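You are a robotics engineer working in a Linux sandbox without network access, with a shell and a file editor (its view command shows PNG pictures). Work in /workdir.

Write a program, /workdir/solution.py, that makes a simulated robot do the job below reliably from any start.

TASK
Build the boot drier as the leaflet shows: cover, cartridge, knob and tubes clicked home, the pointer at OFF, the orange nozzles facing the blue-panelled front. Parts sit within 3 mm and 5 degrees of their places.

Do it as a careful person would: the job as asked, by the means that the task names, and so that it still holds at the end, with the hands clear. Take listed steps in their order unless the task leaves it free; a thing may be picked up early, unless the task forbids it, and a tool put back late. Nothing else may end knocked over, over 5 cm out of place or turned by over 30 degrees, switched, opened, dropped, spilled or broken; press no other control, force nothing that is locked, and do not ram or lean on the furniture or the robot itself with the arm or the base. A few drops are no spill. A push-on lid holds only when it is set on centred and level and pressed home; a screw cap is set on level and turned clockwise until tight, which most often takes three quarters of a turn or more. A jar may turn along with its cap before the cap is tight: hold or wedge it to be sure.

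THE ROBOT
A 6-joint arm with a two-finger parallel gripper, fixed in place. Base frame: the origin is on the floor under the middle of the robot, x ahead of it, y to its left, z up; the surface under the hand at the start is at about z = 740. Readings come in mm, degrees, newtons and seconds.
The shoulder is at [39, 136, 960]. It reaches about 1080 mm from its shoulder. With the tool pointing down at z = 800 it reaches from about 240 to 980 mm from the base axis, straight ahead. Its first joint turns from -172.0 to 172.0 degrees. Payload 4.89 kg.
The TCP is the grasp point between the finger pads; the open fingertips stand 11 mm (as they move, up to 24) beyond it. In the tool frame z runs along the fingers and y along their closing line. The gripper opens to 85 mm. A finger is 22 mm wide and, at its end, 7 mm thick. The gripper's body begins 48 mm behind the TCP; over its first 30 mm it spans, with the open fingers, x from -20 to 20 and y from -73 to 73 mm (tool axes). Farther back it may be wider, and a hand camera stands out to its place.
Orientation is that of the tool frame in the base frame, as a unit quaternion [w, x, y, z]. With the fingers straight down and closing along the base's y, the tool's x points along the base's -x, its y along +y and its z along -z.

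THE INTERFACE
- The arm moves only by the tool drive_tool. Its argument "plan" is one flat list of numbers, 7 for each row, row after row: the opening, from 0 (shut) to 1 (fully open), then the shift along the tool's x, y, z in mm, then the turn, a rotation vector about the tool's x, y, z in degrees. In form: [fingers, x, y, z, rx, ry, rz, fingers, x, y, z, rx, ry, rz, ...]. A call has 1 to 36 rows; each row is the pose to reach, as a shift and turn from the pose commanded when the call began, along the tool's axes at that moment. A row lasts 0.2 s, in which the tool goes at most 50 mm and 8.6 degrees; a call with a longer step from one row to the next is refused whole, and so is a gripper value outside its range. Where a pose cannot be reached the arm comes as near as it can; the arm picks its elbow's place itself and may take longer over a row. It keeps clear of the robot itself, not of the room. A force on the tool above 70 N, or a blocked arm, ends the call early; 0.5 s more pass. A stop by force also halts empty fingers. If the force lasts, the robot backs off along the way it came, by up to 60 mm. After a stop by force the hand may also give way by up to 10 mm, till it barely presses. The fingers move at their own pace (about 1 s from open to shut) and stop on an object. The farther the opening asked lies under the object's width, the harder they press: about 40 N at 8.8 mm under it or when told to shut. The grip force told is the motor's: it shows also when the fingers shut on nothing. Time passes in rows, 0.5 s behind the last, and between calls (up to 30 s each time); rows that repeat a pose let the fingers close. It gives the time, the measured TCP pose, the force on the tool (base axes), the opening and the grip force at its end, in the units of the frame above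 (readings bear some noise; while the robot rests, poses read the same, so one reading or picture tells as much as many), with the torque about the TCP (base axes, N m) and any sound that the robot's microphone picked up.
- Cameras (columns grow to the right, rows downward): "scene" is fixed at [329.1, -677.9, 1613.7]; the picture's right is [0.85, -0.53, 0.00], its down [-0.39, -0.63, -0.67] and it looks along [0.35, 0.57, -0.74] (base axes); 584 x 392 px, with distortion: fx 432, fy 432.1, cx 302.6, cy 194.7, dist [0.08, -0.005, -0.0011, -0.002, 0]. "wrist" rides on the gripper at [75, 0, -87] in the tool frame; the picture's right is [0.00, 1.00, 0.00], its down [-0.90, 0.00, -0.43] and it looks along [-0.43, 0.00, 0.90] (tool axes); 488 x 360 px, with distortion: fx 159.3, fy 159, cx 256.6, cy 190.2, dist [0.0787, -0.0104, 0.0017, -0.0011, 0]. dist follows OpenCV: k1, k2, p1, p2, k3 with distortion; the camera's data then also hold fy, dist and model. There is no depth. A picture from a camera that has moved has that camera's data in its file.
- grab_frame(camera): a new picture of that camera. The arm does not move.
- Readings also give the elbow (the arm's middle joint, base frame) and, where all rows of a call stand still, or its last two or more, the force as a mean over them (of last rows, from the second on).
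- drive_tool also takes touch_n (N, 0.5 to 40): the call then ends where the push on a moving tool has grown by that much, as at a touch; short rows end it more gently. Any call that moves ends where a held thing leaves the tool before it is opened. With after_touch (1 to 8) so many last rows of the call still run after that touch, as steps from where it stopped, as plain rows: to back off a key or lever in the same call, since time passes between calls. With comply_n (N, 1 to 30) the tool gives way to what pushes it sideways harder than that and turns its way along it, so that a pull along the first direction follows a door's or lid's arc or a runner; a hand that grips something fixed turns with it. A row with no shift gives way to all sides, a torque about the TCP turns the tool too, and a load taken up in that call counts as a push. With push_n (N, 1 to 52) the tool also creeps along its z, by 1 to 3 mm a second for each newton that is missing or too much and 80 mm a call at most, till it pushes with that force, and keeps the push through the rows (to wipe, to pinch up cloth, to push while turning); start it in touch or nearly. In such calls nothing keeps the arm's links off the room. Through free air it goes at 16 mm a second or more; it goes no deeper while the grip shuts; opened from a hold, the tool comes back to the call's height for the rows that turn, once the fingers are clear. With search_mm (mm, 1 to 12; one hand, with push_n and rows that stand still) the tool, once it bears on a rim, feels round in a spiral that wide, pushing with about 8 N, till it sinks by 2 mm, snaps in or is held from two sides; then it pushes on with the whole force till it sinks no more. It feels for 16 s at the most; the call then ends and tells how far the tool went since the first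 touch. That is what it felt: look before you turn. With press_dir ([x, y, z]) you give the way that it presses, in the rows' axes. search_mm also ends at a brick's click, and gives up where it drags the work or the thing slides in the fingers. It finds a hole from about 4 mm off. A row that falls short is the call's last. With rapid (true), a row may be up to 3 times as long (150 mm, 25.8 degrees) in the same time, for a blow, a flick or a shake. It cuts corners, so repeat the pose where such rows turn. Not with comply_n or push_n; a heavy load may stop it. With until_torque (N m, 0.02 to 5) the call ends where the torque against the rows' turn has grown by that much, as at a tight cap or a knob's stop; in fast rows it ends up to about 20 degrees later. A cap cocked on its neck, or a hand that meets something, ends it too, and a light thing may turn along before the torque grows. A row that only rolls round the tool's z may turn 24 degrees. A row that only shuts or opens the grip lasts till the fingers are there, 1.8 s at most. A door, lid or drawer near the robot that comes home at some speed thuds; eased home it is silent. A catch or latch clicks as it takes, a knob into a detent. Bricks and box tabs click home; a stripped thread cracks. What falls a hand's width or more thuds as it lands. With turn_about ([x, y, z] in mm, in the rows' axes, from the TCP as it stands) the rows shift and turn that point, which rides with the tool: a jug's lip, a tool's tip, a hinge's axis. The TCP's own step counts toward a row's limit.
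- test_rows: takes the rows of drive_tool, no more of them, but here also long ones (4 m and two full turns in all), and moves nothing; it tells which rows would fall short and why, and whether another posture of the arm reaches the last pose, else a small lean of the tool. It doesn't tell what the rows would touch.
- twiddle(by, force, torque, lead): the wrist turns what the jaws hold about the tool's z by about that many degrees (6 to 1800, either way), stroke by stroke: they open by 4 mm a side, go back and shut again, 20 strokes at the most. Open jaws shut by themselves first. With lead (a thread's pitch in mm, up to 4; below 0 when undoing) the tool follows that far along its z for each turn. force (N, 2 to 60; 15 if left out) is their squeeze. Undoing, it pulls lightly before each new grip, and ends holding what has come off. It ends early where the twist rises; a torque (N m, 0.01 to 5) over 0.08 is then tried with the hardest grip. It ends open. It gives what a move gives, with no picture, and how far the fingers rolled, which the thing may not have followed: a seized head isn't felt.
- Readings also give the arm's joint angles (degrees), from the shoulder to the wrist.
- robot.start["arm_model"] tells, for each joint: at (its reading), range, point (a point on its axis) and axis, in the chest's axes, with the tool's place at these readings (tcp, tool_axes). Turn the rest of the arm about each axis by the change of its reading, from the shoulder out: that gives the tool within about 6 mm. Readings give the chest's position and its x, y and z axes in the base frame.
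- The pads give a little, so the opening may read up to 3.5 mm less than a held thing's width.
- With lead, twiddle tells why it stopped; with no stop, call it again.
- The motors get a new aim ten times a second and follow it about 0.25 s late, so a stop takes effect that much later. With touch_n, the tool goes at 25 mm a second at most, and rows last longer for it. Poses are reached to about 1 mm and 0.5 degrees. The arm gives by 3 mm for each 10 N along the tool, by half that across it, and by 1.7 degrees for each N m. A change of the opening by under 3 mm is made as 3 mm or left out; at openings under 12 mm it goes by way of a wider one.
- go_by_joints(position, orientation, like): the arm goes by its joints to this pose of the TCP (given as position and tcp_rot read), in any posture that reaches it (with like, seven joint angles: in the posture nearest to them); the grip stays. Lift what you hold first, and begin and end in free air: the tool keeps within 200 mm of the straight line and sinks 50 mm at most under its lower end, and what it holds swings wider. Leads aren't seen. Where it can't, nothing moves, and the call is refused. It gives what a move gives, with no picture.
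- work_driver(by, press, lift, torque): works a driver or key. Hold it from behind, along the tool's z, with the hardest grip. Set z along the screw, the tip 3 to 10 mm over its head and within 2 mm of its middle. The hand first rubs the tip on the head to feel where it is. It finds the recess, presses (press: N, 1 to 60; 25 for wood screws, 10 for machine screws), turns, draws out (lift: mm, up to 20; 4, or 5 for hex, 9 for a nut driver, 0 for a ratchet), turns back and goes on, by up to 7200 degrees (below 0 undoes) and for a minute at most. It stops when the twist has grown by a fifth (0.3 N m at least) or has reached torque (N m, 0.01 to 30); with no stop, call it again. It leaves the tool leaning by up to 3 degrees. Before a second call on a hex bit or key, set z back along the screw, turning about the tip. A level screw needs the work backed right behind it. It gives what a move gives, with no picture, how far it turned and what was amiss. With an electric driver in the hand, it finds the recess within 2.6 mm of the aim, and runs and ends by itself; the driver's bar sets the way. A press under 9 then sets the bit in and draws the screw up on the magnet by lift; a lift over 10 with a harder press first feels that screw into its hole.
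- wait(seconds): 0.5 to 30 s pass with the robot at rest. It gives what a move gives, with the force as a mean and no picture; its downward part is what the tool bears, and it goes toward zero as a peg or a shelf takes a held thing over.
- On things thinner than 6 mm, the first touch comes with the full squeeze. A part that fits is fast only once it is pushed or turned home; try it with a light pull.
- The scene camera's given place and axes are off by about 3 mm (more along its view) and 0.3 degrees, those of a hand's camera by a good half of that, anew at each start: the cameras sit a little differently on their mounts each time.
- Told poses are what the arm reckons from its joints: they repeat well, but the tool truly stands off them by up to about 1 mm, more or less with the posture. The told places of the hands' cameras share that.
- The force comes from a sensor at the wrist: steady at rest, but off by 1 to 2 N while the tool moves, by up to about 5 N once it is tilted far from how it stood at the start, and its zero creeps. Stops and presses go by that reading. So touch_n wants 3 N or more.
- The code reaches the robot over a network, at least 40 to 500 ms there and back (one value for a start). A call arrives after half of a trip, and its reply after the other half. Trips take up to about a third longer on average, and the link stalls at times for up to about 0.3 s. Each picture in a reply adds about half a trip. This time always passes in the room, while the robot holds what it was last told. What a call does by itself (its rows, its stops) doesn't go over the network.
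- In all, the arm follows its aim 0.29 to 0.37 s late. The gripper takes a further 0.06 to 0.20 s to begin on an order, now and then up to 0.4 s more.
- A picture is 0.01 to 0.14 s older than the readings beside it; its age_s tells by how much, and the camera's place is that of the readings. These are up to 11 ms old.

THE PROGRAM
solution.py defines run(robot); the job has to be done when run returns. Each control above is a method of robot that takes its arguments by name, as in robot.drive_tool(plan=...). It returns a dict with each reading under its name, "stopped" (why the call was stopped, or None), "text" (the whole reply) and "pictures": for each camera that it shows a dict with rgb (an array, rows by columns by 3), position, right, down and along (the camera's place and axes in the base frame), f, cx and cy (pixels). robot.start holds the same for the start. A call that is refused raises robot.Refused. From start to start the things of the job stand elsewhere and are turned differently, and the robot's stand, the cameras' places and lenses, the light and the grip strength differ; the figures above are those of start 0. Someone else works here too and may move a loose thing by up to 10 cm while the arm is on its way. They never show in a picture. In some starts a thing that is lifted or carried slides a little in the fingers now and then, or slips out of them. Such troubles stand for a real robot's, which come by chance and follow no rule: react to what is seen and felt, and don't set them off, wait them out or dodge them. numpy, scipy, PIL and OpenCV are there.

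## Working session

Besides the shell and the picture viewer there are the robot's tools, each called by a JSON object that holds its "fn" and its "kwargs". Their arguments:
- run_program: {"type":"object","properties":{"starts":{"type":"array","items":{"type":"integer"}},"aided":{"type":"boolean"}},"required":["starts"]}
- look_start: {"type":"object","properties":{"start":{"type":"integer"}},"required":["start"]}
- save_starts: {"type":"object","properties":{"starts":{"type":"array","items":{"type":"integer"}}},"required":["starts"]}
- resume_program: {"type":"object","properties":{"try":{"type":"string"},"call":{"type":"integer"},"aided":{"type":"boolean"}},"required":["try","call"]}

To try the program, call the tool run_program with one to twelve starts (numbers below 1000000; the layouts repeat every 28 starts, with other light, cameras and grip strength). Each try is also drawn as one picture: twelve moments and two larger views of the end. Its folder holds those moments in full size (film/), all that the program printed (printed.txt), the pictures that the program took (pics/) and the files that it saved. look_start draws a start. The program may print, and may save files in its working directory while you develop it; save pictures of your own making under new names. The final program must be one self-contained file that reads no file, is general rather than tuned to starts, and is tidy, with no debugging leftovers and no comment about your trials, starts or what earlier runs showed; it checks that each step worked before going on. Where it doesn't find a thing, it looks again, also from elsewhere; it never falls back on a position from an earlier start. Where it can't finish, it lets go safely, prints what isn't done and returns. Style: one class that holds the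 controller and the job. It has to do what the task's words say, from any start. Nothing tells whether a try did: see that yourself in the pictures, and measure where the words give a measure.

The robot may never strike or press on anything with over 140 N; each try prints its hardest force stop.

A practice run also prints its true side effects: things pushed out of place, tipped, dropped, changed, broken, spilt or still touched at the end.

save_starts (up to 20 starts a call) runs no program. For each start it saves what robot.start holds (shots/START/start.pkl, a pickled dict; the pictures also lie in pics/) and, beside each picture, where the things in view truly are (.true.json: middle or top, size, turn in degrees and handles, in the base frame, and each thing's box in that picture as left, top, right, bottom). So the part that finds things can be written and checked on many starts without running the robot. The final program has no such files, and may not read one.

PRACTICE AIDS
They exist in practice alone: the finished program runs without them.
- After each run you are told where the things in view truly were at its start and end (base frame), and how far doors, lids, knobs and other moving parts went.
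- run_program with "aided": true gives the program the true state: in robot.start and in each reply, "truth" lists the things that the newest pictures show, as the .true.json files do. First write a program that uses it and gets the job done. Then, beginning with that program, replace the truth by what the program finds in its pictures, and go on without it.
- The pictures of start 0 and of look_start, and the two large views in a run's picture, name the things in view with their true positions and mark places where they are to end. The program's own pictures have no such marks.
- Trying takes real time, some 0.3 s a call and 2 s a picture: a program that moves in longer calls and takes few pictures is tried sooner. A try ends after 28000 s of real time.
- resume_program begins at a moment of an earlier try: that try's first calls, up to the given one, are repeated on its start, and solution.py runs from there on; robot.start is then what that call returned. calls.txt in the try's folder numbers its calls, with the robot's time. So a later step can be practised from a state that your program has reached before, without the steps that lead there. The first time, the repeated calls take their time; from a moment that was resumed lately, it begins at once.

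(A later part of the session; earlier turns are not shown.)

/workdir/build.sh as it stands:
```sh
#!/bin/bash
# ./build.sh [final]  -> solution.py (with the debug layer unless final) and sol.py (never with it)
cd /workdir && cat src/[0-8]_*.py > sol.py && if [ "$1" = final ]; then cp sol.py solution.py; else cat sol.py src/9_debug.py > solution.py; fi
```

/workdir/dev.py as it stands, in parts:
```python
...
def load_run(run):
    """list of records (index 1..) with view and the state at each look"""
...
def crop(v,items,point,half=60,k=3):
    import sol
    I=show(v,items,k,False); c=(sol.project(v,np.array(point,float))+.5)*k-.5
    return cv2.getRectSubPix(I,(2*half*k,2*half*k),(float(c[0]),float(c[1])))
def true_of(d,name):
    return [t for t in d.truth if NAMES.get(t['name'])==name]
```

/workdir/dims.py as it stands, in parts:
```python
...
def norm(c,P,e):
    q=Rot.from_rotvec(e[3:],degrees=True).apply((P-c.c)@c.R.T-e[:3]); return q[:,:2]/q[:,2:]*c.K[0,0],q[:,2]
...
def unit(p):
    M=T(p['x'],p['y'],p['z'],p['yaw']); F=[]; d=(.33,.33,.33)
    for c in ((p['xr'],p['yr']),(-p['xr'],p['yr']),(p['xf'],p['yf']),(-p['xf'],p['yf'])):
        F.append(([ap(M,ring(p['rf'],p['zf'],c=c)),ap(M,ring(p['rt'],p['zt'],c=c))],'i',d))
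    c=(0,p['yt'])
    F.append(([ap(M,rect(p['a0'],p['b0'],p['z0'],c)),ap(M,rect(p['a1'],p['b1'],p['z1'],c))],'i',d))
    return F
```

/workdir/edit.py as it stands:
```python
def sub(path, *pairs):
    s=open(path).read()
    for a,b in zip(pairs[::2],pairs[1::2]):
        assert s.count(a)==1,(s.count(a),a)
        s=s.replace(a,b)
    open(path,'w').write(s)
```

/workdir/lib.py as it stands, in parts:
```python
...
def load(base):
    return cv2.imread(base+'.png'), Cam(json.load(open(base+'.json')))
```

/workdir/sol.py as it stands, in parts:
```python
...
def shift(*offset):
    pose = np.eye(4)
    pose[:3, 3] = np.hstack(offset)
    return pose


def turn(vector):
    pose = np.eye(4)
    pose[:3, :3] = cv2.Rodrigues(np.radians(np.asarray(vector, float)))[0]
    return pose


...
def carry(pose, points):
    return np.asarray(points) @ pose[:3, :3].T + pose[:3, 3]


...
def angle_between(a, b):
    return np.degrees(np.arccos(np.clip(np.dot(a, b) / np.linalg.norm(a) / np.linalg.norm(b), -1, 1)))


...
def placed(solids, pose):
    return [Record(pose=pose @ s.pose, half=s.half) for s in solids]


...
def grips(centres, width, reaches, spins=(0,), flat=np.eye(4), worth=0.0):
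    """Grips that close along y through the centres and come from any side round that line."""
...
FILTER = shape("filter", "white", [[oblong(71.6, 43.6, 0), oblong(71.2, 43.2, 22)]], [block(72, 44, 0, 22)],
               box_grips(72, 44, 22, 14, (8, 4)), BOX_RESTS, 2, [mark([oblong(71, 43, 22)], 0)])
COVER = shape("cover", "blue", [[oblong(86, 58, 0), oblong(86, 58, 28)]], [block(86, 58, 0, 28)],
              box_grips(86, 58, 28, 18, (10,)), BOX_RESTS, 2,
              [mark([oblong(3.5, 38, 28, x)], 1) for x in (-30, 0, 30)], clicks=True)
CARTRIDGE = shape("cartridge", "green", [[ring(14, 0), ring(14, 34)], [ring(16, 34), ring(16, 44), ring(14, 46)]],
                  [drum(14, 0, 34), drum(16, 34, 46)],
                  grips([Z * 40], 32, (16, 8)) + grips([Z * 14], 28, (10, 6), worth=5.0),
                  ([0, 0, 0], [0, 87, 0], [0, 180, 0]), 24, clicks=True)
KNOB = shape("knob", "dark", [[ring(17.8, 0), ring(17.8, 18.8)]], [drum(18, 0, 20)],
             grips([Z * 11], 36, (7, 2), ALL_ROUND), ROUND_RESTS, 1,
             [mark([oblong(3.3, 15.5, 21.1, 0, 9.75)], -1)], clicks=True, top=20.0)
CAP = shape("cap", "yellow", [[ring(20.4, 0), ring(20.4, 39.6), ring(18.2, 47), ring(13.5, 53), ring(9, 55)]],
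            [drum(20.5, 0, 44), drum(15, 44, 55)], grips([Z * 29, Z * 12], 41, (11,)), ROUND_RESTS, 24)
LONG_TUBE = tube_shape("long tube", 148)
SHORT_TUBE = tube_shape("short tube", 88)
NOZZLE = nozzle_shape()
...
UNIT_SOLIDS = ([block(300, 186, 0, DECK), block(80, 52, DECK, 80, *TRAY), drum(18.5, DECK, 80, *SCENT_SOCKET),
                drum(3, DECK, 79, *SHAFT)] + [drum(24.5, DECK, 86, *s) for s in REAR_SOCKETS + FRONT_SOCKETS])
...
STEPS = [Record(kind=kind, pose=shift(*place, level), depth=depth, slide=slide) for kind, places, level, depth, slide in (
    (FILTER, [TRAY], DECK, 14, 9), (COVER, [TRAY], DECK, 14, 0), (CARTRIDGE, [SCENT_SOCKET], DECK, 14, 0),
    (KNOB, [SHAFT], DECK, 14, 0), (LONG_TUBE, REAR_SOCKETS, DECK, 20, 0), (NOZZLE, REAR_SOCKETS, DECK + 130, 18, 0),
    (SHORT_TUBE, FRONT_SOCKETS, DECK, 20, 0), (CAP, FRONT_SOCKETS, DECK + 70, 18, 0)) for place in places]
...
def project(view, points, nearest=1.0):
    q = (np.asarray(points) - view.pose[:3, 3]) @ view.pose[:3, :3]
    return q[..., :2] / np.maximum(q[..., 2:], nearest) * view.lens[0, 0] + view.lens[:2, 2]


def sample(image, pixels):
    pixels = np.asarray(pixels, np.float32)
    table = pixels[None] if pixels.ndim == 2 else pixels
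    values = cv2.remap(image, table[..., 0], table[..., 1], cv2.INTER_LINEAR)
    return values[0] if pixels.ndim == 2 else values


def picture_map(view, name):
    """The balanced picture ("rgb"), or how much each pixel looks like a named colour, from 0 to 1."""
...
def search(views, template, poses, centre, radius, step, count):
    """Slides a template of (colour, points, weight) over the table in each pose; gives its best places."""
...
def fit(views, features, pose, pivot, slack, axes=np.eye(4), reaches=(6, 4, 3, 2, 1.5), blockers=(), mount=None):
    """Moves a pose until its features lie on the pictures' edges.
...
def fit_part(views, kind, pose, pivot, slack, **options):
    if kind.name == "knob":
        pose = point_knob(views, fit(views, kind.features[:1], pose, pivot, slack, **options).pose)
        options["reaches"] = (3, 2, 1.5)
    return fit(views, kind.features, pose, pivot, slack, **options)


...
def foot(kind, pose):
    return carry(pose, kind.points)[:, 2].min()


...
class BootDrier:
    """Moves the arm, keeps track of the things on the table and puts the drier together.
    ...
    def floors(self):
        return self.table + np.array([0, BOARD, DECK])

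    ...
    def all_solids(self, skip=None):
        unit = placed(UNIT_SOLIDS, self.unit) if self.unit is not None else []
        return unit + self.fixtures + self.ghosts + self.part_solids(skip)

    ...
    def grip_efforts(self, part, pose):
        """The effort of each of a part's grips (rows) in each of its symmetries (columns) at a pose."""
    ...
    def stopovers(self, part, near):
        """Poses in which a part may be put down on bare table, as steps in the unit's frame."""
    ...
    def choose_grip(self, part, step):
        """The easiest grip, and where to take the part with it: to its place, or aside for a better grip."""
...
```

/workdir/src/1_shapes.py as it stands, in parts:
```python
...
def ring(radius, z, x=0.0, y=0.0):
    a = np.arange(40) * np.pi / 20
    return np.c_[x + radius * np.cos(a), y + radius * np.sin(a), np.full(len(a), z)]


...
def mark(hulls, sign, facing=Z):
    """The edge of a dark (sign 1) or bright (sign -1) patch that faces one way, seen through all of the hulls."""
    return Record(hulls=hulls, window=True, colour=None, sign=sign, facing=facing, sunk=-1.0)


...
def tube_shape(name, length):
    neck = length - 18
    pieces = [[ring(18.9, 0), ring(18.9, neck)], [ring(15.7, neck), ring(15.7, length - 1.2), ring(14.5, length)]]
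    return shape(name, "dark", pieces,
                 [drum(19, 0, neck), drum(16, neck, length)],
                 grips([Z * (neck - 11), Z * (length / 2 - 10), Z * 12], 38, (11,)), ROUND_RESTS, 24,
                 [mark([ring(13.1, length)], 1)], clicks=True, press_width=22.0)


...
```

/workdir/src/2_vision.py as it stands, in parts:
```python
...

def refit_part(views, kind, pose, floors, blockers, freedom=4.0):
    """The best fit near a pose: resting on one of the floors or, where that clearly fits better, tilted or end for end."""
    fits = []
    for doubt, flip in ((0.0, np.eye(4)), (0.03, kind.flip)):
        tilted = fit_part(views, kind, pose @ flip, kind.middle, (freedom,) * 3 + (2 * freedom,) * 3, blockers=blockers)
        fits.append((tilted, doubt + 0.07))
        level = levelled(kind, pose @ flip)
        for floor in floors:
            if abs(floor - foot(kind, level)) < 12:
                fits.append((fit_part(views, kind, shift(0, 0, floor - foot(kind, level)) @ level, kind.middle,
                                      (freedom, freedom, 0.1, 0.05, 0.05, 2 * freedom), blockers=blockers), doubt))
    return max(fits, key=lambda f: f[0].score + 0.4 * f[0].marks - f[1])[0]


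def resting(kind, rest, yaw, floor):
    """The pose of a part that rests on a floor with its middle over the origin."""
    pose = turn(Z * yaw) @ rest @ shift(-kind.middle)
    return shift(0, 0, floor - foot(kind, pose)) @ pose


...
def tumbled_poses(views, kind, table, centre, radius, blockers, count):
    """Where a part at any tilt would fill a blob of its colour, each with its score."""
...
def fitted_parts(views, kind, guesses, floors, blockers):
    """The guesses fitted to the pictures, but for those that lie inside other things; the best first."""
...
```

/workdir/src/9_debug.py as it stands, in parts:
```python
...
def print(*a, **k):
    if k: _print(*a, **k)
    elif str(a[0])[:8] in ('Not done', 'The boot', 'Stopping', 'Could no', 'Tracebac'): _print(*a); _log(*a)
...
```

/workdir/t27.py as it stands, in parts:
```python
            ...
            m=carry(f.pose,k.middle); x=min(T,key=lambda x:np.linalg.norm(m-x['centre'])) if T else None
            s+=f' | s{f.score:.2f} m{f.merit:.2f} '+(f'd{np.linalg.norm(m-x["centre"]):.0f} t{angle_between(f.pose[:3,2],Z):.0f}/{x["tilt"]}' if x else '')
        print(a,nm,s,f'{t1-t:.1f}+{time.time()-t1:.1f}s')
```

View /workdir/tmp/a.png

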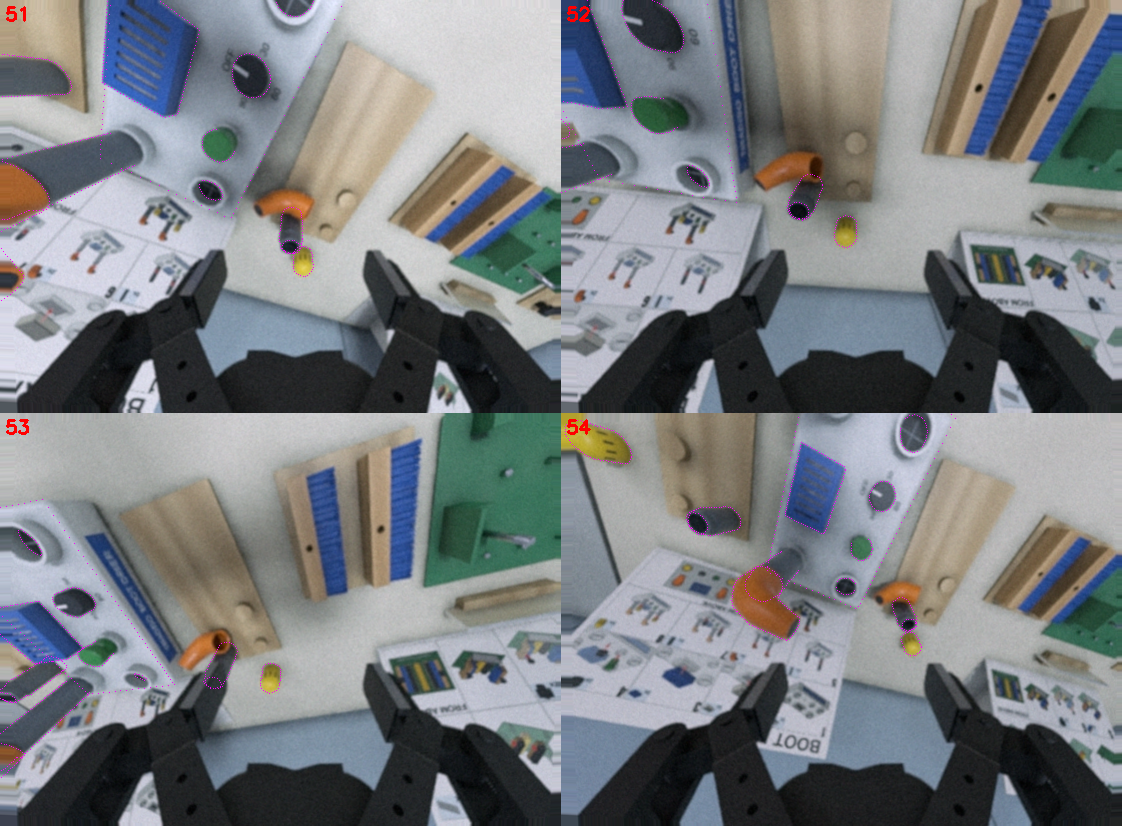

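```bash
cd /workdir && cat > t35.py <<'E'
from sol import *; from dev import *
import sys,time
K={k.name:k for k in (FILTER,COVER,CARTRIDGE,KNOB,CAP,LONG_TUBE,SHORT_TUBE,NOZZLE)}
run,name,i,j=sys.argv[1].split(':'); g=load_run(run); D=[g(n) for n in range(int(i),int(j)+1)]; d=D[-1]; V=[x.view for x in D]; k=K[name.replace('_',' ')]
T=[t for x in D for t in true_of(x,k.name)]
T=[t for t in T if t['tilt']>20]; print(T[0])
B=placed(UNIT_SOLIDS,d.unit)+[s for st in STEPS[:d.done] for s in placed(st.kind.solids,d.unit@st.pose)]+[s for p in d.loose for s in placed(p.kind.solids,p.pose)]
out=[]; t=time.time()
for R in Rotation.random(120,1):
    P=shift(T[0]['centre'])@turn(R.as_rotvec(degrees=True))@shift(-k.middle)
    for _ in range(2):
        f=fit_part(V,k,P,k.middle,(8,8,8,16,16,16),blockers=B); P=f.pose
    out.append(f)
print(time.time()-t)
out.sort(key=lambda f:-f.score)
for f in out[:12]: print(f'{f.score:.2f} marks {f.marks:.2f} n {f.count} d {np.linalg.norm(carry(f.pose,k.middle)-T[0]["centre"]):.0f} tilt {angle_between(f.pose[:3,2],Z):.0f} foot {foot(k,f.pose):.0f}')
sel=[out[0]]+[f for f in out if angle_between(f.pose[:3,2],out[0].pose[:3,2])>30][:1]
cv2.imwrite('tmp/a.png',np.vstack([np.hstack([crop(v,[(k.features,f.pose)],T[0]['centre'],45,4) for v in V[:3]]) for f in sel]))
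E
python3 t35.py 016_start7:nozzle:51:53
```

```text
{'name': 'orange boot nozzle', 'centre': [779.0, -24.0, 779.0], 'size': [41.0, 76.0, 80.0], 'yaw': -165.0, 'tilt': 114, 'foot_top_z': [724.0, 833.0]}
13.043322324752808
0.76 marks 0.49 n 235 d 1 tilt 114 foot 748
0.76 marks 0.49 n 235 d 1 tilt 114 foot 748
0.76 marks 0.49 n 235 d 1 tilt 114 foot 748
0.76 marks 0.49 n 235 d 1 tilt 114 foot 748
0.76 marks 0.49 n 234 d 1 tilt 114 foot 748
0.62 marks 0.00 n 161 d 6 tilt 43 foot 733
0.60 marks 0.00 n 153 d 9 tilt 32 foot 725
0.60 marks 0.00 n 153 d 8 tilt 43 foot 727
0.60 marks 0.00 n 157 d 8 tilt 37 foot 728
0.60 marks 0.02 n 232 d 1 tilt 115 foot 748
0.60 marks 0.00 n 157 d 8 tilt 36 foot 728
0.56 marks 0.00 n 136 d 21 tilt 30 foot 712
```

View /workdir/tmp/a.png

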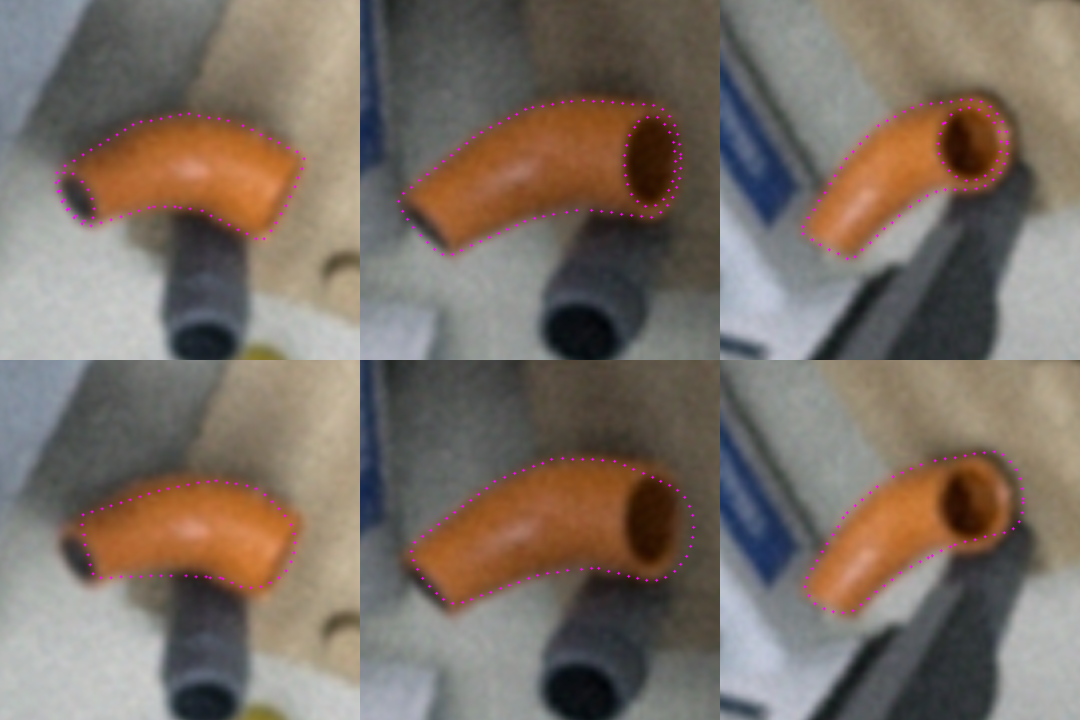

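```bash
cd /workdir && cat edit.py && cat > e1.py <<'E'
from edit import sub
sub('src/2_vision.py',
'''def refit_part(views, kind, pose, floors, blockers, freedom=4.0):''',
'''def worth(kind, seen, table):
    """How much speaks for a fit: its edges, above all those of its marks, and that it is not sunk into the table."""
    return seen.score + 0.4 * seen.marks - 0.03 * max(table - 2 - foot(kind, seen.pose), 0)


def refit_part(views, kind, pose, floors, blockers, freedom=4.0):''',
'''    return max(fits, key=lambda f: f[0].score + 0.4 * f[0].marks - f[1])[0]
''',
'''    for seen, doubt in fits:
        seen.worth = worth(kind, seen, floors[0]) - doubt
    return max((seen for seen, _ in fits), key=lambda seen: seen.worth)


def tumbled_fit(views, kind, pose, floors, blockers):
    """The best fit of a part whose middle is about that of a pose, however it may be turned."""
    def settle(start):
        return fit_part(views, kind, start, kind.middle, (8, 8, 8, 16, 16, 16), blockers=blockers)

    middle = shift(carry(pose, kind.middle))
    fits = [settle(settle(middle @ turn(twist) @ shift(-kind.middle)).pose)
            for twist in Rotation.random(70).as_rotvec(degrees=True)]
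    poses = [pose] + [seen.pose for seen in sorted(fits, key=lambda seen: -worth(kind, seen, floors[0]))[:8]]
    return max((refit_part(views, kind, pose, floors, blockers) for pose in poses), key=lambda seen: seen.worth)
''')
E
python3 e1.py && ./build.sh && cat > t36.py <<'E'
from sol import *; from dev import *
import sys,time
K={k.name:k for k in (FILTER,COVER,CARTRIDGE,KNOB,CAP,LONG_TUBE,SHORT_TUBE,NOZZLE)}
for a in sys.argv[1:]:
    run,name,i,j=a.split(':'); g=load_run(run); D=[g(n) for n in range(int(i),int(j)+1)]; d=D[-1]; V=[x.view for x in D]; k=K[name.replace('_',' ')]
    T=[t for x in D for t in true_of(x,k.name)]
    B=placed(UNIT_SOLIDS,d.unit)+[s for st in STEPS[:d.done] for s in placed(st.kind.solids,d.unit@st.pose)]+[s for p in d.loose for s in placed(p.kind.solids,p.pose)]
    c,r=(d.unit[:3,3],680) if len(V)>4 else (D[1].tool[:3,3],220)
    tb=d.unit[2,3]; fl=tb+np.array([0,8,66])
    F=fitted_parts(V,k,tumbled_poses(V,k,tb,c,r,B,5),fl,B+d.fixtures[:1]); s=''
    t=time.time()
    for f in [F[0]]+[tumbled_fit(V,k,F[0].pose,fl,B) for _ in range(3)]:
        m=carry(f.pose,k.middle); x=min(T,key=lambda x:np.linalg.norm(m-x['centre'])) if T else None
        s+=f' | s{f.score:.2f} w{f.worth:.2f} '+(f'd{np.linalg.norm(m-x["centre"]):.0f} t{angle_between(f.pose[:3,2],Z):.0f}/{x["tilt"]}' if x else '')
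    print(a,s,f'{(time.time()-t)/3:.1f}s')
E
python3 t36.py 016_start7:nozzle:51:53 016_start7:nozzle:54:56 016_start7:nozzle:57:59 016_start7:nozzle:78:80 015_start18:short_tube:57:59
```

```text
def sub(path, *pairs):
    s=open(path).read()
    for a,b in zip(pairs[::2],pairs[1::2]):
        assert s.count(a)==1,(s.count(a),a)
        s=s.replace(a,b)
    open(path,'w').write(s)
016_start7:nozzle:51:53  | s0.50 w0.43 d9 t81/114 | s0.76 w0.89 d1 t114/114 | s0.76 w0.89 d1 t114/114 | s0.51 w0.44 d9 t81/114 9.7s
016_start7:nozzle:54:56  | s0.46 w0.32 d8 t130/114 | s0.74 w0.86 d1 t113/114 | s0.74 w0.86 d1 t113/114 | s0.74 w0.86 d2 t113/114 9.1s
016_start7:nozzle:57:59  | s0.47 w0.34 d10 t131/114 | s0.75 w0.86 d1 t113/114 | s0.75 w0.86 d1 t113/114 | s0.75 w0.82 d1 t113/114 9.7s
016_start7:nozzle:78:80  | s0.53 w0.44 d6 t125/114 | s0.72 w0.84 d1 t113/114 | s0.71 w0.83 d1 t113/114 | s0.72 w0.83 d1 t113/114 9.5s
015_start18:short_tube:57:59  | s0.52 w0.49 d3 t90/97 | s0.52 w0.52 d3 t90/97 | s0.52 w0.52 d3 t90/97 | s0.52 w0.52 d3 t90/97 8.9s
```

```bash
cd /workdir && cat > e1.py <<'E'
from edit import sub
sub('src/2_vision.py',
'''    def settle(start):
        return fit_part(views, kind, start, kind.middle, (8, 8, 8, 16, 16, 16), blockers=blockers)

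    middle = shift(carry(pose, kind.middle))
    fits = [settle(settle(middle @ turn(twist) @ shift(-kind.middle)).pose)
            for twist in Rotation.random(70).as_rotvec(degrees=True)]
    poses = [pose] + [seen.pose for seen in sorted(fits, key=lambda seen: -worth(kind, seen, floors[0]))[:8]]
    return max((refit_part(views, kind, pose, floors, blockers) for pose in poses), key=lambda seen: seen.worth)
''',
'''    poses, fits = [pose], []
    for spread, count in ((180, 50), (25, 8), (10, 3)):
        for start in poses:
            for twist in np.random.normal(0, spread, (count, 3)):
                trial = start @ shift(kind.middle) @ turn(twist) @ shift(-kind.middle)
                for _ in range(2):
                    seen = fit_part(views, kind, trial, kind.middle, (8, 8, 8, 16, 16, 16), blockers=blockers)
                    trial = seen.pose
                fits.append(seen)
        poses = [seen.pose for seen in sorted(fits, key=lambda seen: -worth(kind, seen, floors[0]))[:5]]
    return max((refit_part(views, kind, start, floors, blockers) for start in [pose] + poses), key=lambda f: f.worth)
''')
E
python3 e1.py && ./build.sh && python3 t36.py 016_start7:nozzle:51:53 016_start7:nozzle:51:53 016_start7:nozzle:54:56 015_start18:short_tube:57:59; python3 t35.py 015_start18:short_tube:57:59
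```

```text
016_start7:nozzle:51:53  | s0.50 w0.43 d9 t81/114 | s0.55 w0.48 d11 t70/114 | s0.52 w0.48 d17 t108/114 | s0.76 w0.89 d1 t114/114 12.0s
016_start7:nozzle:51:53  | s0.50 w0.43 d9 t81/114 | s0.76 w0.89 d1 t114/114 | s0.76 w0.89 d1 t114/114 | s0.76 w0.89 d0 t114/114 12.2s
016_start7:nozzle:54:56  | s0.46 w0.32 d8 t130/114 | s0.74 w0.86 d1 t113/114 | s0.74 w0.86 d1 t113/114 | s0.74 w0.86 d1 t113/114 14.4s
015_start18:short_tube:57:59  | s0.52 w0.49 d3 t90/97 | s0.52 w0.52 d3 t90/97 | s0.53 w0.53 d3 t90/97 | s0.52 w0.52 d3 t90/97 9.5s
{'name': 'short tube', 'centre': [689.0, -112.0, 762.0], 'size': [38.0, 38.0, 88.0], 'yaw': 35.0, 'tilt': 97, 'foot_top_z': [735.0, 788.0]}
10.046090602874756
0.58 marks 0.00 n 103 d 5 tilt 97 foot 736
0.57 marks 0.00 n 102 d 4 tilt 98 foot 737
0.57 marks 0.00 n 103 d 5 tilt 97 foot 737
0.57 marks 0.00 n 103 d 5 tilt 96 foot 736
0.57 marks 0.00 n 104 d 5 tilt 97 foot 736
0.56 marks 0.00 n 102 d 5 tilt 97 foot 737
0.56 marks 0.00 n 104 d 5 tilt 97 foot 736
0.56 marks 0.00 n 104 d 5 tilt 97 foot 736
0.56 marks 0.00 n 103 d 4 tilt 98 foot 737
0.54 marks 0.32 n 134 d 6 tilt 80 foot 730
0.54 marks 0.37 n 134 d 6 tilt 80 foot 731
0.53 marks 0.33 n 135 d 6 tilt 80 foot 731
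```

View /workdir/tmp/a.png

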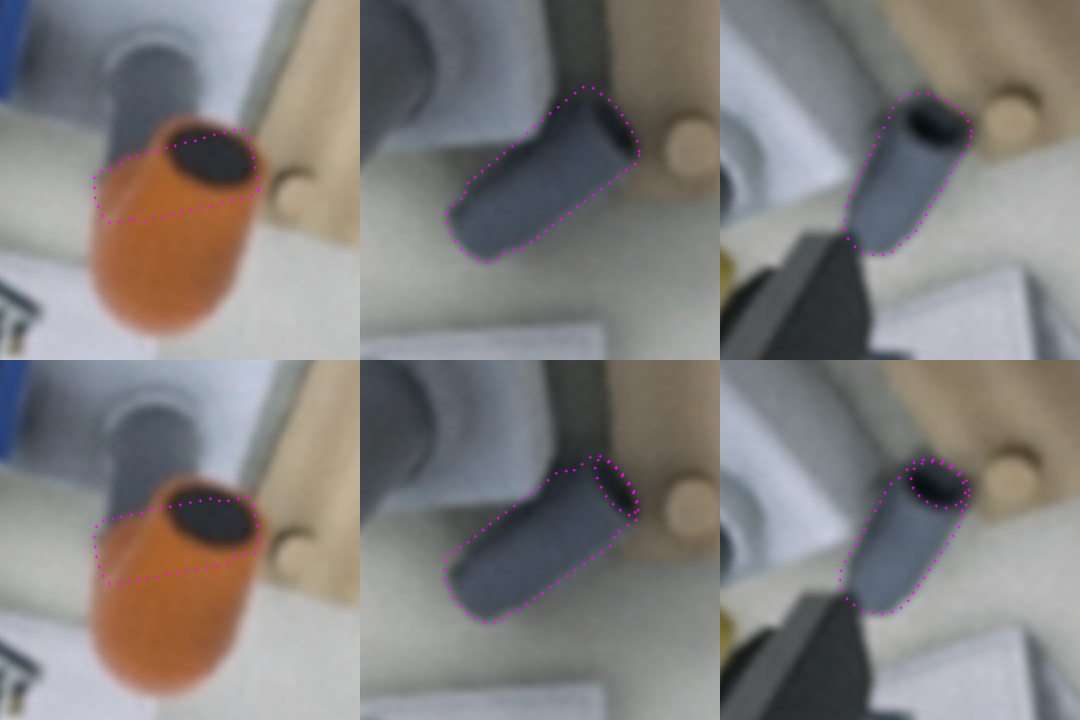

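```bash
cd /workdir && cat > e1.py <<'E'
from edit import sub
sub('src/2_vision.py',
'''    for spread, count in ((180, 50), (25, 8), (10, 3)):
        for start in poses:
''','''    for spread, count in ((180, 30), (20, 5), (10, 2)):
        for start in poses + [start @ kind.flip for start in poses]:
''')
sub('src/1_shapes.py','''[mark([ring(13.1, length)], 1)], clicks''','''[mark([ring(13.1, length)], 1), mark([ring(13.1, 0)], 1, -Z)], clicks''')
E
python3 e1.py && ./build.sh && python3 t36.py 016_start7:nozzle:51:53 016_start7:nozzle:51:53 016_start7:nozzle:51:53 015_start18:short_tube:57:59  015_start18:short_tube:57:59; grep -l "slipped" runs/01[3-6]*/log.txt; grep -A3 "slipped" runs/01[3-6]*/log.txt | grep -E "slipped|stock" | cut -c1-220
```

```text
016_start7:nozzle:51:53  | s0.50 w0.43 d9 t81/114 | s0.76 w0.89 d1 t114/114 | s0.55 w0.48 d11 t70/114 | s0.76 w0.89 d1 t114/114 14.9s
016_start7:nozzle:51:53  | s0.50 w0.43 d9 t81/114 | s0.76 w0.89 d1 t114/114 | s0.55 w0.48 d10 t70/114 | s0.55 w0.48 d11 t70/114 14.6s
016_start7:nozzle:51:53  | s0.50 w0.43 d9 t81/114 | s0.76 w0.89 d1 t114/114 | s0.55 w0.48 d11 t70/114 | s0.76 w0.89 d1 t114/114 14.8s
015_start18:short_tube:57:59  | s0.59 w0.60 d4 t95/97 | s0.60 w0.66 d3 t95/97 | s0.60 w0.65 d4 t95/97 | s0.59 w0.65 d4 t95/97 14.8s
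015_start18:short_tube:57:59  | s0.59 w0.60 d4 t95/97 | s0.60 w0.64 d4 t95/97 | s0.60 w0.66 d4 t95/97 | s0.60 w0.67 d3 t95/97 16.3s
runs/013_start18/log.txt
runs/014_start1/log.txt
runs/015_start18/log.txt
runs/015_start3/log.txt
runs/016_start10/log.txt
runs/016_start7/log.txt
runs/013_start18/log.txt: 104.9 c37 TROUBLE the filter slipped out of the fingers
runs/013_start18/log.txt- 114.5 c43 stock [('filter', [803.0, -119.0, 771.0], 57)]
runs/014_start1/log.txt: 356.4 c127 TROUBLE the knob slipped out of the fingers
runs/014_start1/log.txt- 364.2 c133 stock [('knob', [396.0, -675.0, 765.0], 84)]
runs/015_start18/log.txt: 415.4 c147 TROUBLE the knob slipped out of the fingers
runs/015_start18/log.txt- 431.6 c155 stock [('knob', [510.0, -483.0, 758.0], 0)]
runs/015_start18/log.txt: 467.7 c165 TROUBLE the knob slipped out of the fingers
runs/015_start18/log.txt- 483.1 c173 stock [('knob', [510.0, -483.0, 758.0], 0)]
runs/015_start18/log.txt: 833.8 c306 TROUBLE the short tube slipped out of the fingers
runs/015_start18/log.txt- 856.4 c316 stock []
runs/015_start18/log.txt- 892.1 c334 stock [('short tube', [691.0, -111.0, 761.0], 80)]
runs/015_start3/log.txt: 140.2 c56 TROUBLE the cover slipped out of the fingers
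runs/015_start3/log.txt- 147.5 c63 stock [('cover', [612.0, 4.0, 761.0], 180)]
runs/015_start3/log.txt: 189.8 c75 TROUBLE the cover slipped out of the fingers
runs/015_start3/log.txt- 201.2 c83 stock [('cover', [489.0, 7.0, 756.0], 178)]
runs/016_start10/log.txt: 284.8 c114 TROUBLE the knob slipped out of the fingers
runs/016_start10/log.txt- 292.5 c121 stock p30 []
runs/016_start7/log.txt: 202.3 c78 TROUBLE the cartridge slipped out of the fingers
runs/016_start7/log.txt- 209.3 c85 stock p21 [('cartridge', [375.0, 234.0, 757.0], 87, 'err [-0.3, 0.5, 1.5] yaw -1.0 tilt 87.0/87')]
runs/016_start7/log.txt: 240.3 c94 TROUBLE the cartridge slipped out of the fingers
runs/016_start7/log.txt- 247.1 c101 stock p25 [('cartridge', [365.0, 226.0, 764.0], 0, 'err [0.1, 0.5, 1.2] yaw 169.6 tilt 0.0/0')]
runs/016_start7/log.txt: 611.2 c264 TROUBLE the nozzle slipped out of the fingers
runs/016_start7/log.txt- 636.2 c276 stock p53 [('nozzle', [779.0, -20.0, 774.0], 45, 'err [-0.2, 4.5, -4.5] yaw -151.0 tilt 45.3/114')]
```

```bash
cd /workdir && cat > t37.py <<'E'
from sol import *; from dev import *
import sys,time
K={k.name:k for k in (FILTER,COVER,CARTRIDGE,KNOB,CAP,LONG_TUBE,SHORT_TUBE,NOZZLE)}
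run,name,i,j=sys.argv[1].split(':'); g=load_run(run); D=[g(n) for n in range(int(i),int(j)+1)]; d=D[-1]; V=[x.view for x in D]; k=K[name.replace('_',' ')]
T=[t for x in D for t in true_of(x,k.name)]
T=[t for t in T if t['tilt']>20][0]
B=placed(UNIT_SOLIDS,d.unit)+[s for st in STEPS[:d.done] for s in placed(st.kind.solids,d.unit@st.pose)]+[s for p in d.loose for s in placed(p.kind.solids,p.pose)]
S=(8,8,8,16,16,16); L=(20,20,20,60,60,60)
def a(P): return fit(V,k.features,fit(V,k.features,P,k.middle,S,blockers=B).pose,k.middle,S,blockers=B)
def b(P): return fit(V,k.features,fit(V,k.features[:1],P,k.middle,L,blockers=B,reaches=(12,10,8,6,4)).pose,k.middle,S,blockers=B)
def c(P): return fit(V,k.features,P,k.middle,L,blockers=B,reaches=(12,12,10,10,8,6,4,3,2,1.5))
def e(P): return fit(V,k.features,fit(V,k.features[:1],P,k.middle,S,blockers=B,reaches=(16,16,12,10,8,6)).pose,k.middle,S,blockers=B,reaches=(6,4,3,2))
def h(P): return fit(V,k.features,P,k.middle,L,blockers=B,reaches=(8,8,8,8,6,6,4,3,2,1.5))
rng=np.random.default_rng(0)
for fn in (a,b,c,e,h):
    n=0;t=time.time()
    for R in Rotation.random(100,1):
        f=fn(shift(T['centre']+rng.normal(0,5,3))@turn(R.as_rotvec(degrees=True))@shift(-k.middle))
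        n+=np.linalg.norm(carry(f.pose,k.middle)-T['centre'])<5 and abs(angle_between(f.pose[:3,2],Z)-T['tilt'])<4 and f.score>float(sys.argv[2])
    print(fn.__name__,n,round(time.time()-t,1))
E
python3 t37.py 016_start7:nozzle:51:53 .7 & python3 t37.py 015_start18:short_tube:57:59 .55 > tmp/o2; wait; cat tmp/o2
```

```text
a 5 10.6
b 11 9.9
c 11 10.8
e 12 8.5
h 8 8.1
a 4 10.0
b 11 9.3
c 13 10.2
e 12 8.1
h 8 8.2
```

```bash
cd /workdir && python3 - <<'E'
s=open('src/2_vision.py').read()
i=s.index('    poses, fits = [pose], []'); j=s.index('def resting(kind')
s=s[:i]+'''    middle, slack, fits = shift(carry(pose, kind.middle)), (8, 8, 8, 16, 16, 16), []
    for twist in Rotation.random(70).as_rotvec(degrees=True):
        rough = fit(views, kind.features[:1], middle @ turn(twist) @ shift(-kind.middle), kind.middle, slack,
                    reaches=(16, 16, 12, 10, 8, 6), blockers=blockers)
        fits.append(fit_part(views, kind, rough.pose, kind.middle, slack, reaches=(6, 4, 3, 2), blockers=blockers))
    starts = [pose] + [seen.pose for seen in sorted(fits, key=lambda seen: -worth(kind, seen, floors[0]))[:6]]
    return max((refit_part(views, kind, start, floors, blockers) for start in starts), key=lambda seen: seen.worth)


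'''+s[j:]
open('src/2_vision.py','w').write(s)
E
./build.sh; python3 t36.py 016_start7:nozzle:51:53 016_start7:nozzle:51:53 016_start7:nozzle:54:56 015_start18:short_tube:57:59 & python3 t36.py 016_start7:cartridge:19:21 016_start7:cartridge:23:25 > tmp/o2; wait; cat tmp/o2; cat t14.py
```

```text
016_start7:nozzle:51:53  | s0.50 w0.43 d9 t81/114 | s0.76 w0.89 d1 t114/114 | s0.76 w0.89 d1 t114/114 | s0.76 w0.89 d1 t114/114 7.2s
016_start7:nozzle:51:53  | s0.50 w0.43 d9 t81/114 | s0.76 w0.89 d1 t114/114 | s0.76 w0.89 d1 t114/114 | s0.76 w0.89 d1 t114/114 7.3s
016_start7:nozzle:54:56  | s0.46 w0.32 d8 t130/114 | s0.74 w0.86 d1 t113/114 | s0.74 w0.86 d1 t113/114 | s0.74 w0.86 d1 t113/114 7.6s
015_start18:short_tube:57:59  | s0.59 w0.60 d4 t95/97 | s0.61 w0.67 d3 t95/97 | s0.59 w0.65 d3 t95/97 | s0.60 w0.66 d3 t95/97 7.0s
016_start7:cartridge:19:21  | s0.72 w0.69 d2 t87/87 | s0.73 w0.73 d2 t87/87 | s0.73 w0.73 d2 t87/87 | s0.73 w0.73 d2 t87/87 4.8s
016_start7:cartridge:23:25  | s0.93 w0.90 d1 t0/0 | s0.93 w0.93 d1 t0/0 | s0.93 w0.93 d1 t0/0 | s0.93 w0.93 d1 t0/0 4.8s
import pickle,time,sys
from sol import *; from dev import *
K={k.name:k for k in (FILTER,COVER,CARTRIDGE,KNOB,CAP,LONG_TUBE,SHORT_TUBE,NOZZLE)}
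def world(n):
    S=pickle.load(open(f'shots/{n}/start.pkl','rb')); b=BootDrier(Record(start=S))
    for t in truth(n):
        name=NAMES.get(t['name'])
        if name=='unit': b.unit=shift(*t['centre'][:2],740)@turn(Z*t['yaw'])
        elif name:
            k=K[name]; R=turn(Z*t['yaw'])@(turn(Y*87) if t['tilt']>60 else np.eye(4))
            b.loose.append(Record(kind=k,pose=shift(t['centre'])@R@shift(-k.middle),views=[]))
        elif t['name']=='leaflet': b.fixtures+=placed([block(30,424,-150,152,13,0)],shift(t['centre'])@turn(Z*(t['yaw']+90))@turn(Y*30))
    u=b.unit[:2,3]; b.spots=np.array([[*(u*(1-230/np.linalg.norm(u))),150]])
    return b
if __name__=='__main__':
  for n in map(int,sys.argv[1:]):
    b=world(n); s=''; t0=time.time()
    for step in STEPS:
        p=b.find(step)
        try:
            g,w,target=b.choose_grip(p,step); T=p.pose@g
            ch=b.unit@step.pose@step.kind.symmetries@g; e=b.effort(ch,w,p)
            if b.effort(T[None],w,p)[0]>9 or e.min()>9 or target is not step: s+=f" {step.kind.name[:4]}:{angle_between(T[:3,2],-Z):.0f}/{b.effort(T[None],w,p)[0]:.0f}>{angle_between(g[:3,2],-Z):.0f}/{e.min():.0f}{'' if target is step else '*'}"
        except RuntimeError as e: s+=f' {step.kind.name}:FAIL'
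        b.forget(p); b.last_seen=None; b.done.append(b.todo.pop(0))
    print(n,s,f'{time.time()-t0:.0f}s')
```

```bash
cd /workdir && cat > t38.py <<'E'
from sol import *; from dev import *
import sys,time,pickle
K={k.name:k for k in (FILTER,COVER,CARTRIDGE,KNOB,CAP,LONG_TUBE,SHORT_TUBE,NOZZLE)}
for a in sys.argv[1:]:
    run,name,i,j=a.split(':'); g=load_run(run); D=[g(n) for n in range(int(i),int(j)+1)]; d=D[-1]; V=[x.view for x in D]; k=K[name.replace('_',' ')]
    b=BootDrier(Record(start=pickle.load(open(f'shots/{int(run.split("start")[1])%28}/start.pkl','rb'))))
    b.unit=d.unit; b.table=d.unit[2,3]; b.done=STEPS[:d.done]; b.todo=STEPS[d.done:]; b.loose=d.loose; b.fixtures=d.fixtures; b.tool=d.tool
    u=b.unit[:2,3]; b.spots=np.array([[*(u*(1-230/np.linalg.norm(u))),150]])
    B=b.all_solids(); c,r=(D[1].tool[:3,3],220)
    F=fitted_parts(V,k,tumbled_poses(V,k,b.table,c,r,B,5),b.floors(),B)
    p=Record(kind=k,pose=tumbled_fit(V,k,F[0].pose,b.floors(),B).pose,views=[]); b.loose.append(p)
    E=b.grip_efforts(p,p.pose).min(1); o=np.argsort(E)[:8]
    print(a,[(np.round(k.grips[i].pose[:3,3]).tolist(),round(E[i])) for i in o])
    try: g,w,t=b.choose_grip(p,b.todo[0]); print(np.round(g[:3,3]),t is b.todo[0])
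    except RuntimeError as e: print(e)
E
python3 t38.py 016_start7:nozzle:51:53 015_start18:short_tube:57:59; python3 t14.py 4 11 16 22 3 20
```

```text
016_start7:nozzle:51:53 [([-0.0, -49.0, 55.0], 12), ([-0.0, -49.0, 55.0], 13), ([-0.0, -49.0, 57.0], 19), ([-0.0, -49.0, 57.0], 19), ([-0.0, -50.0, 59.0], 23), ([-0.0, -50.0, 59.0], 23), ([-0.0, -48.0, 54.0], 29), ([-0.0, -48.0, 54.0], 30)]
there is no room to take the nozzle
015_start18:short_tube:57:59 [([-11.0, 0.0, 65.0], 24), ([-12.0, 0.0, 62.0], 48), ([12.0, 0.0, 62.0], 48), ([-10.0, 0.0, 67.0], 73), ([-13.0, 0.0, 59.0], 81), ([13.0, 0.0, 59.0], 84), ([-13.0, 0.0, 34.0], 501), ([-13.0, 0.0, 12.0], 501)]
[ 5. -9. 65.] True
4  filt:0/1>0/500 cove:0/0>0/10 14s
11  filt:0/1>0/500 cove:0/1>0/10 cart:27/24>60/13 cap:FAIL 13s
16  filt:0/1>0/500 cove:0/1>0/10 cart:3/4>90/1022* 16s
22  filt:0/1>0/500 cove:0/3>0/10 cart:3/2>90/1022* cap:20/54>20/7 17s
3  filt:0/1>0/500 cove:0/0>0/11 cart:3/5>90/1022* 16s
20  filt:30/13>30/505 cove:0/1>0/11 cart:3/1>90/1022* 16s
```

```bash
cd /workdir && cat >> t38.py <<'E'
    step=b.todo[0]; taking=b.grip_efforts(p,p.pose).min(1); placing=1.5*b.grip_efforts(p,b.unit@step.pose@shift(0,0,1)).min(1)
    stops=b.stopovers(p,p.pose[:3,3]); there=np.array([b.grip_efforts(p,b.unit@s.pose).min(1) for s in stops])
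    print(b.spots, b.unit[:2,3], len(stops), len(k.grips), 'best placing',placing.min(), (placing<70).sum(), 'there ok',(there<70).sum(1))
    for i in o: print(i, round(taking[i]), round(placing[i]), np.round(there[:,i].min()), there[:,i].argmin())
E
python3 t38.py 016_start7:nozzle:51:53
```

```text
016_start7:nozzle:51:53 [([-0.0, -49.0, 55.0], 12), ([-0.0, -49.0, 55.0], 13), ([-0.0, -49.0, 57.0], 19), ([-0.0, -49.0, 57.0], 19), ([-0.0, -50.0, 59.0], 23), ([-0.0, -50.0, 59.0], 23), ([-0.0, -48.0, 54.0], 29), ([-0.0, -48.0, 54.0], 30)]
there is no room to take the nozzle
[[ 442.83878072 -113.50021785  150.        ]] [ 665.63730162 -170.60379993] 30 258 best placing 1.029367482837179 88 there ok [78 22 27 33 74 78 24 26 31 62 11 12 23 26 19 17 10  7 28 20 23 22 19 21
  8 13 29 13 11  9]
204 502 1550 1022.0 16
238 502 1549 1022.0 10
203 502 1545 1022.0 16
237 502 1545 1022.0 10
202 503 1540 1022.0 16
236 503 1539 1022.0 10
205 502 1555 1022.0 16
239 502 1554 1022.0 10
```

```bash
cd /workdir && grep -l -i -E "fft|pleat|4\.6" t*.py; cat t31.py | head -40
```

```text
from sol import *; from dev import *
g=load_run('015_start18')
for i in (56,58,68,80,95):
    d=g(i); v=d.view
    L=np.log(cv2.GaussianBlur(picture_map(v,'rgb'),(0,0),.8))
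    def col(p):
        c=sample(L,project(v,np.array(p,float).reshape(-1,3))); return np.c_[c[:,0]-c[:,1],c[:,2]-c[:,1],c[:,1]].round(2).tolist()
    t=min(true_of(d,'short tube'),key=lambda t:abs(t['centre'][0]-690)+abs(t['centre'][1]+111))
    print(i,t['centre'],t['tilt'],col([np.array(t['centre'])+[a,b,8] for a,b in((0,0),(8,0),(0,8),(-8,-8))]))
    print('   deck',col(carry(d.unit,[(0,0,66),(140,0,66)])),'side',col(carry(d.unit,[(0,93,30),(150,0,30),(-150,0,30),(0,-93,30)])),'foot',col(carry(d.unit,[(0,105,0),(162,0,0),(-162,0,0),(0,-105,0)])))
```

```bash
cd /workdir && cat > t39.py <<'E'
from sol import *; from dev import *
import glob,re
def ripple(view,pose,z):
    xs=np.arange(-28,28,0.5); P=np.array([[(x,y,z) for x in xs] for y in np.arange(-13,14,2)])
    px=project(view,carry(pose,P)); free=sample(view.free,px).mean()
    prof=np.log(sample(picture_map(view,'rgb'),px).mean(2)).mean(0); prof-=ndimage.gaussian_filter1d(prof,6)
    per=np.arange(3.8,5.6,.05); a=np.abs(np.exp(2j*np.pi*xs/per[:,None])@(prof*np.hanning(len(xs))))/len(xs)*4
    return a.max(),per[a.argmax()],free,np.linalg.norm(px[7,-1]-px[7,0])/56
out=[]
for r in sorted(glob.glob('runs/016*'))+sorted(glob.glob('runs/015*')):
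    L=open(r+'/log.txt').read(); m=re.search(r'inspect p(\d+) filter',L); g=load_run(r[5:]); d=g(int(m[1]))
    p=[p for p in d.loose if p.kind is FILTER][0]
    f=refit_part([d.view],FILTER,p.pose,d.unit[2,3]+np.array([0,8,66]),[])
    print(r[5:],np.round(ripple(d.view,f.pose,22),3),'beside',np.round(ripple(d.view,f.pose@shift(0,50,0),0)[0],4))
    out.append(crop(d.view,[],carry(f.pose,Z*22),70,1))
cv2.imwrite('tmp/a.png',np.vstack([np.hstack(out[i:i+7]) for i in (0,7)]))
E
python3 t39.py
```

```text
016_start10 [0.014 4.55  1.    1.089] beside 0.0024
016_start11 [0.036 4.55  1.    0.97 ] beside 0.0007
016_start12 [0.055 4.6   1.    0.882] beside 0.0042
016_start13 [0.027 4.6   1.    0.984] beside 0.0025
016_start15 [0.039 4.7   1.    0.973] beside 0.0016
016_start16 [0.024 4.6   1.    0.976] beside 0.0005
016_start2 [0.027 4.55  1.    0.97 ] beside 0.0006
016_start20 [0.02  4.8   1.    1.125] beside 0.0022
016_start4 [0.033 4.8   1.    0.94 ] beside 0.0005
016_start6 [0.047 4.55  1.    1.009] beside 0.0007
016_start7 [0.019 4.6   1.    0.966] beside 0.0018
016_start8 [0.023 4.6   1.    1.004] beside 0.0012
015_start1 [0.024 4.75  1.    1.103] beside 0.0042
015_start12 [0.03  4.65  1.    0.978] beside 0.003
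015_start18 [0.013 4.65  1.    0.98 ] beside 0.001
015_start20 [0.02 4.8  1.   1.13] beside 0.0016
015_start22 [0.009 4.5   1.    0.988] beside 0.0002
015_start3 [0.056 4.6   1.    0.971] beside 0.0017
015_start5 [0.031 4.55  1.    0.99 ] beside 0.0056
015_start9 [0.027 4.65  1.    1.005] beside 0.0015
```

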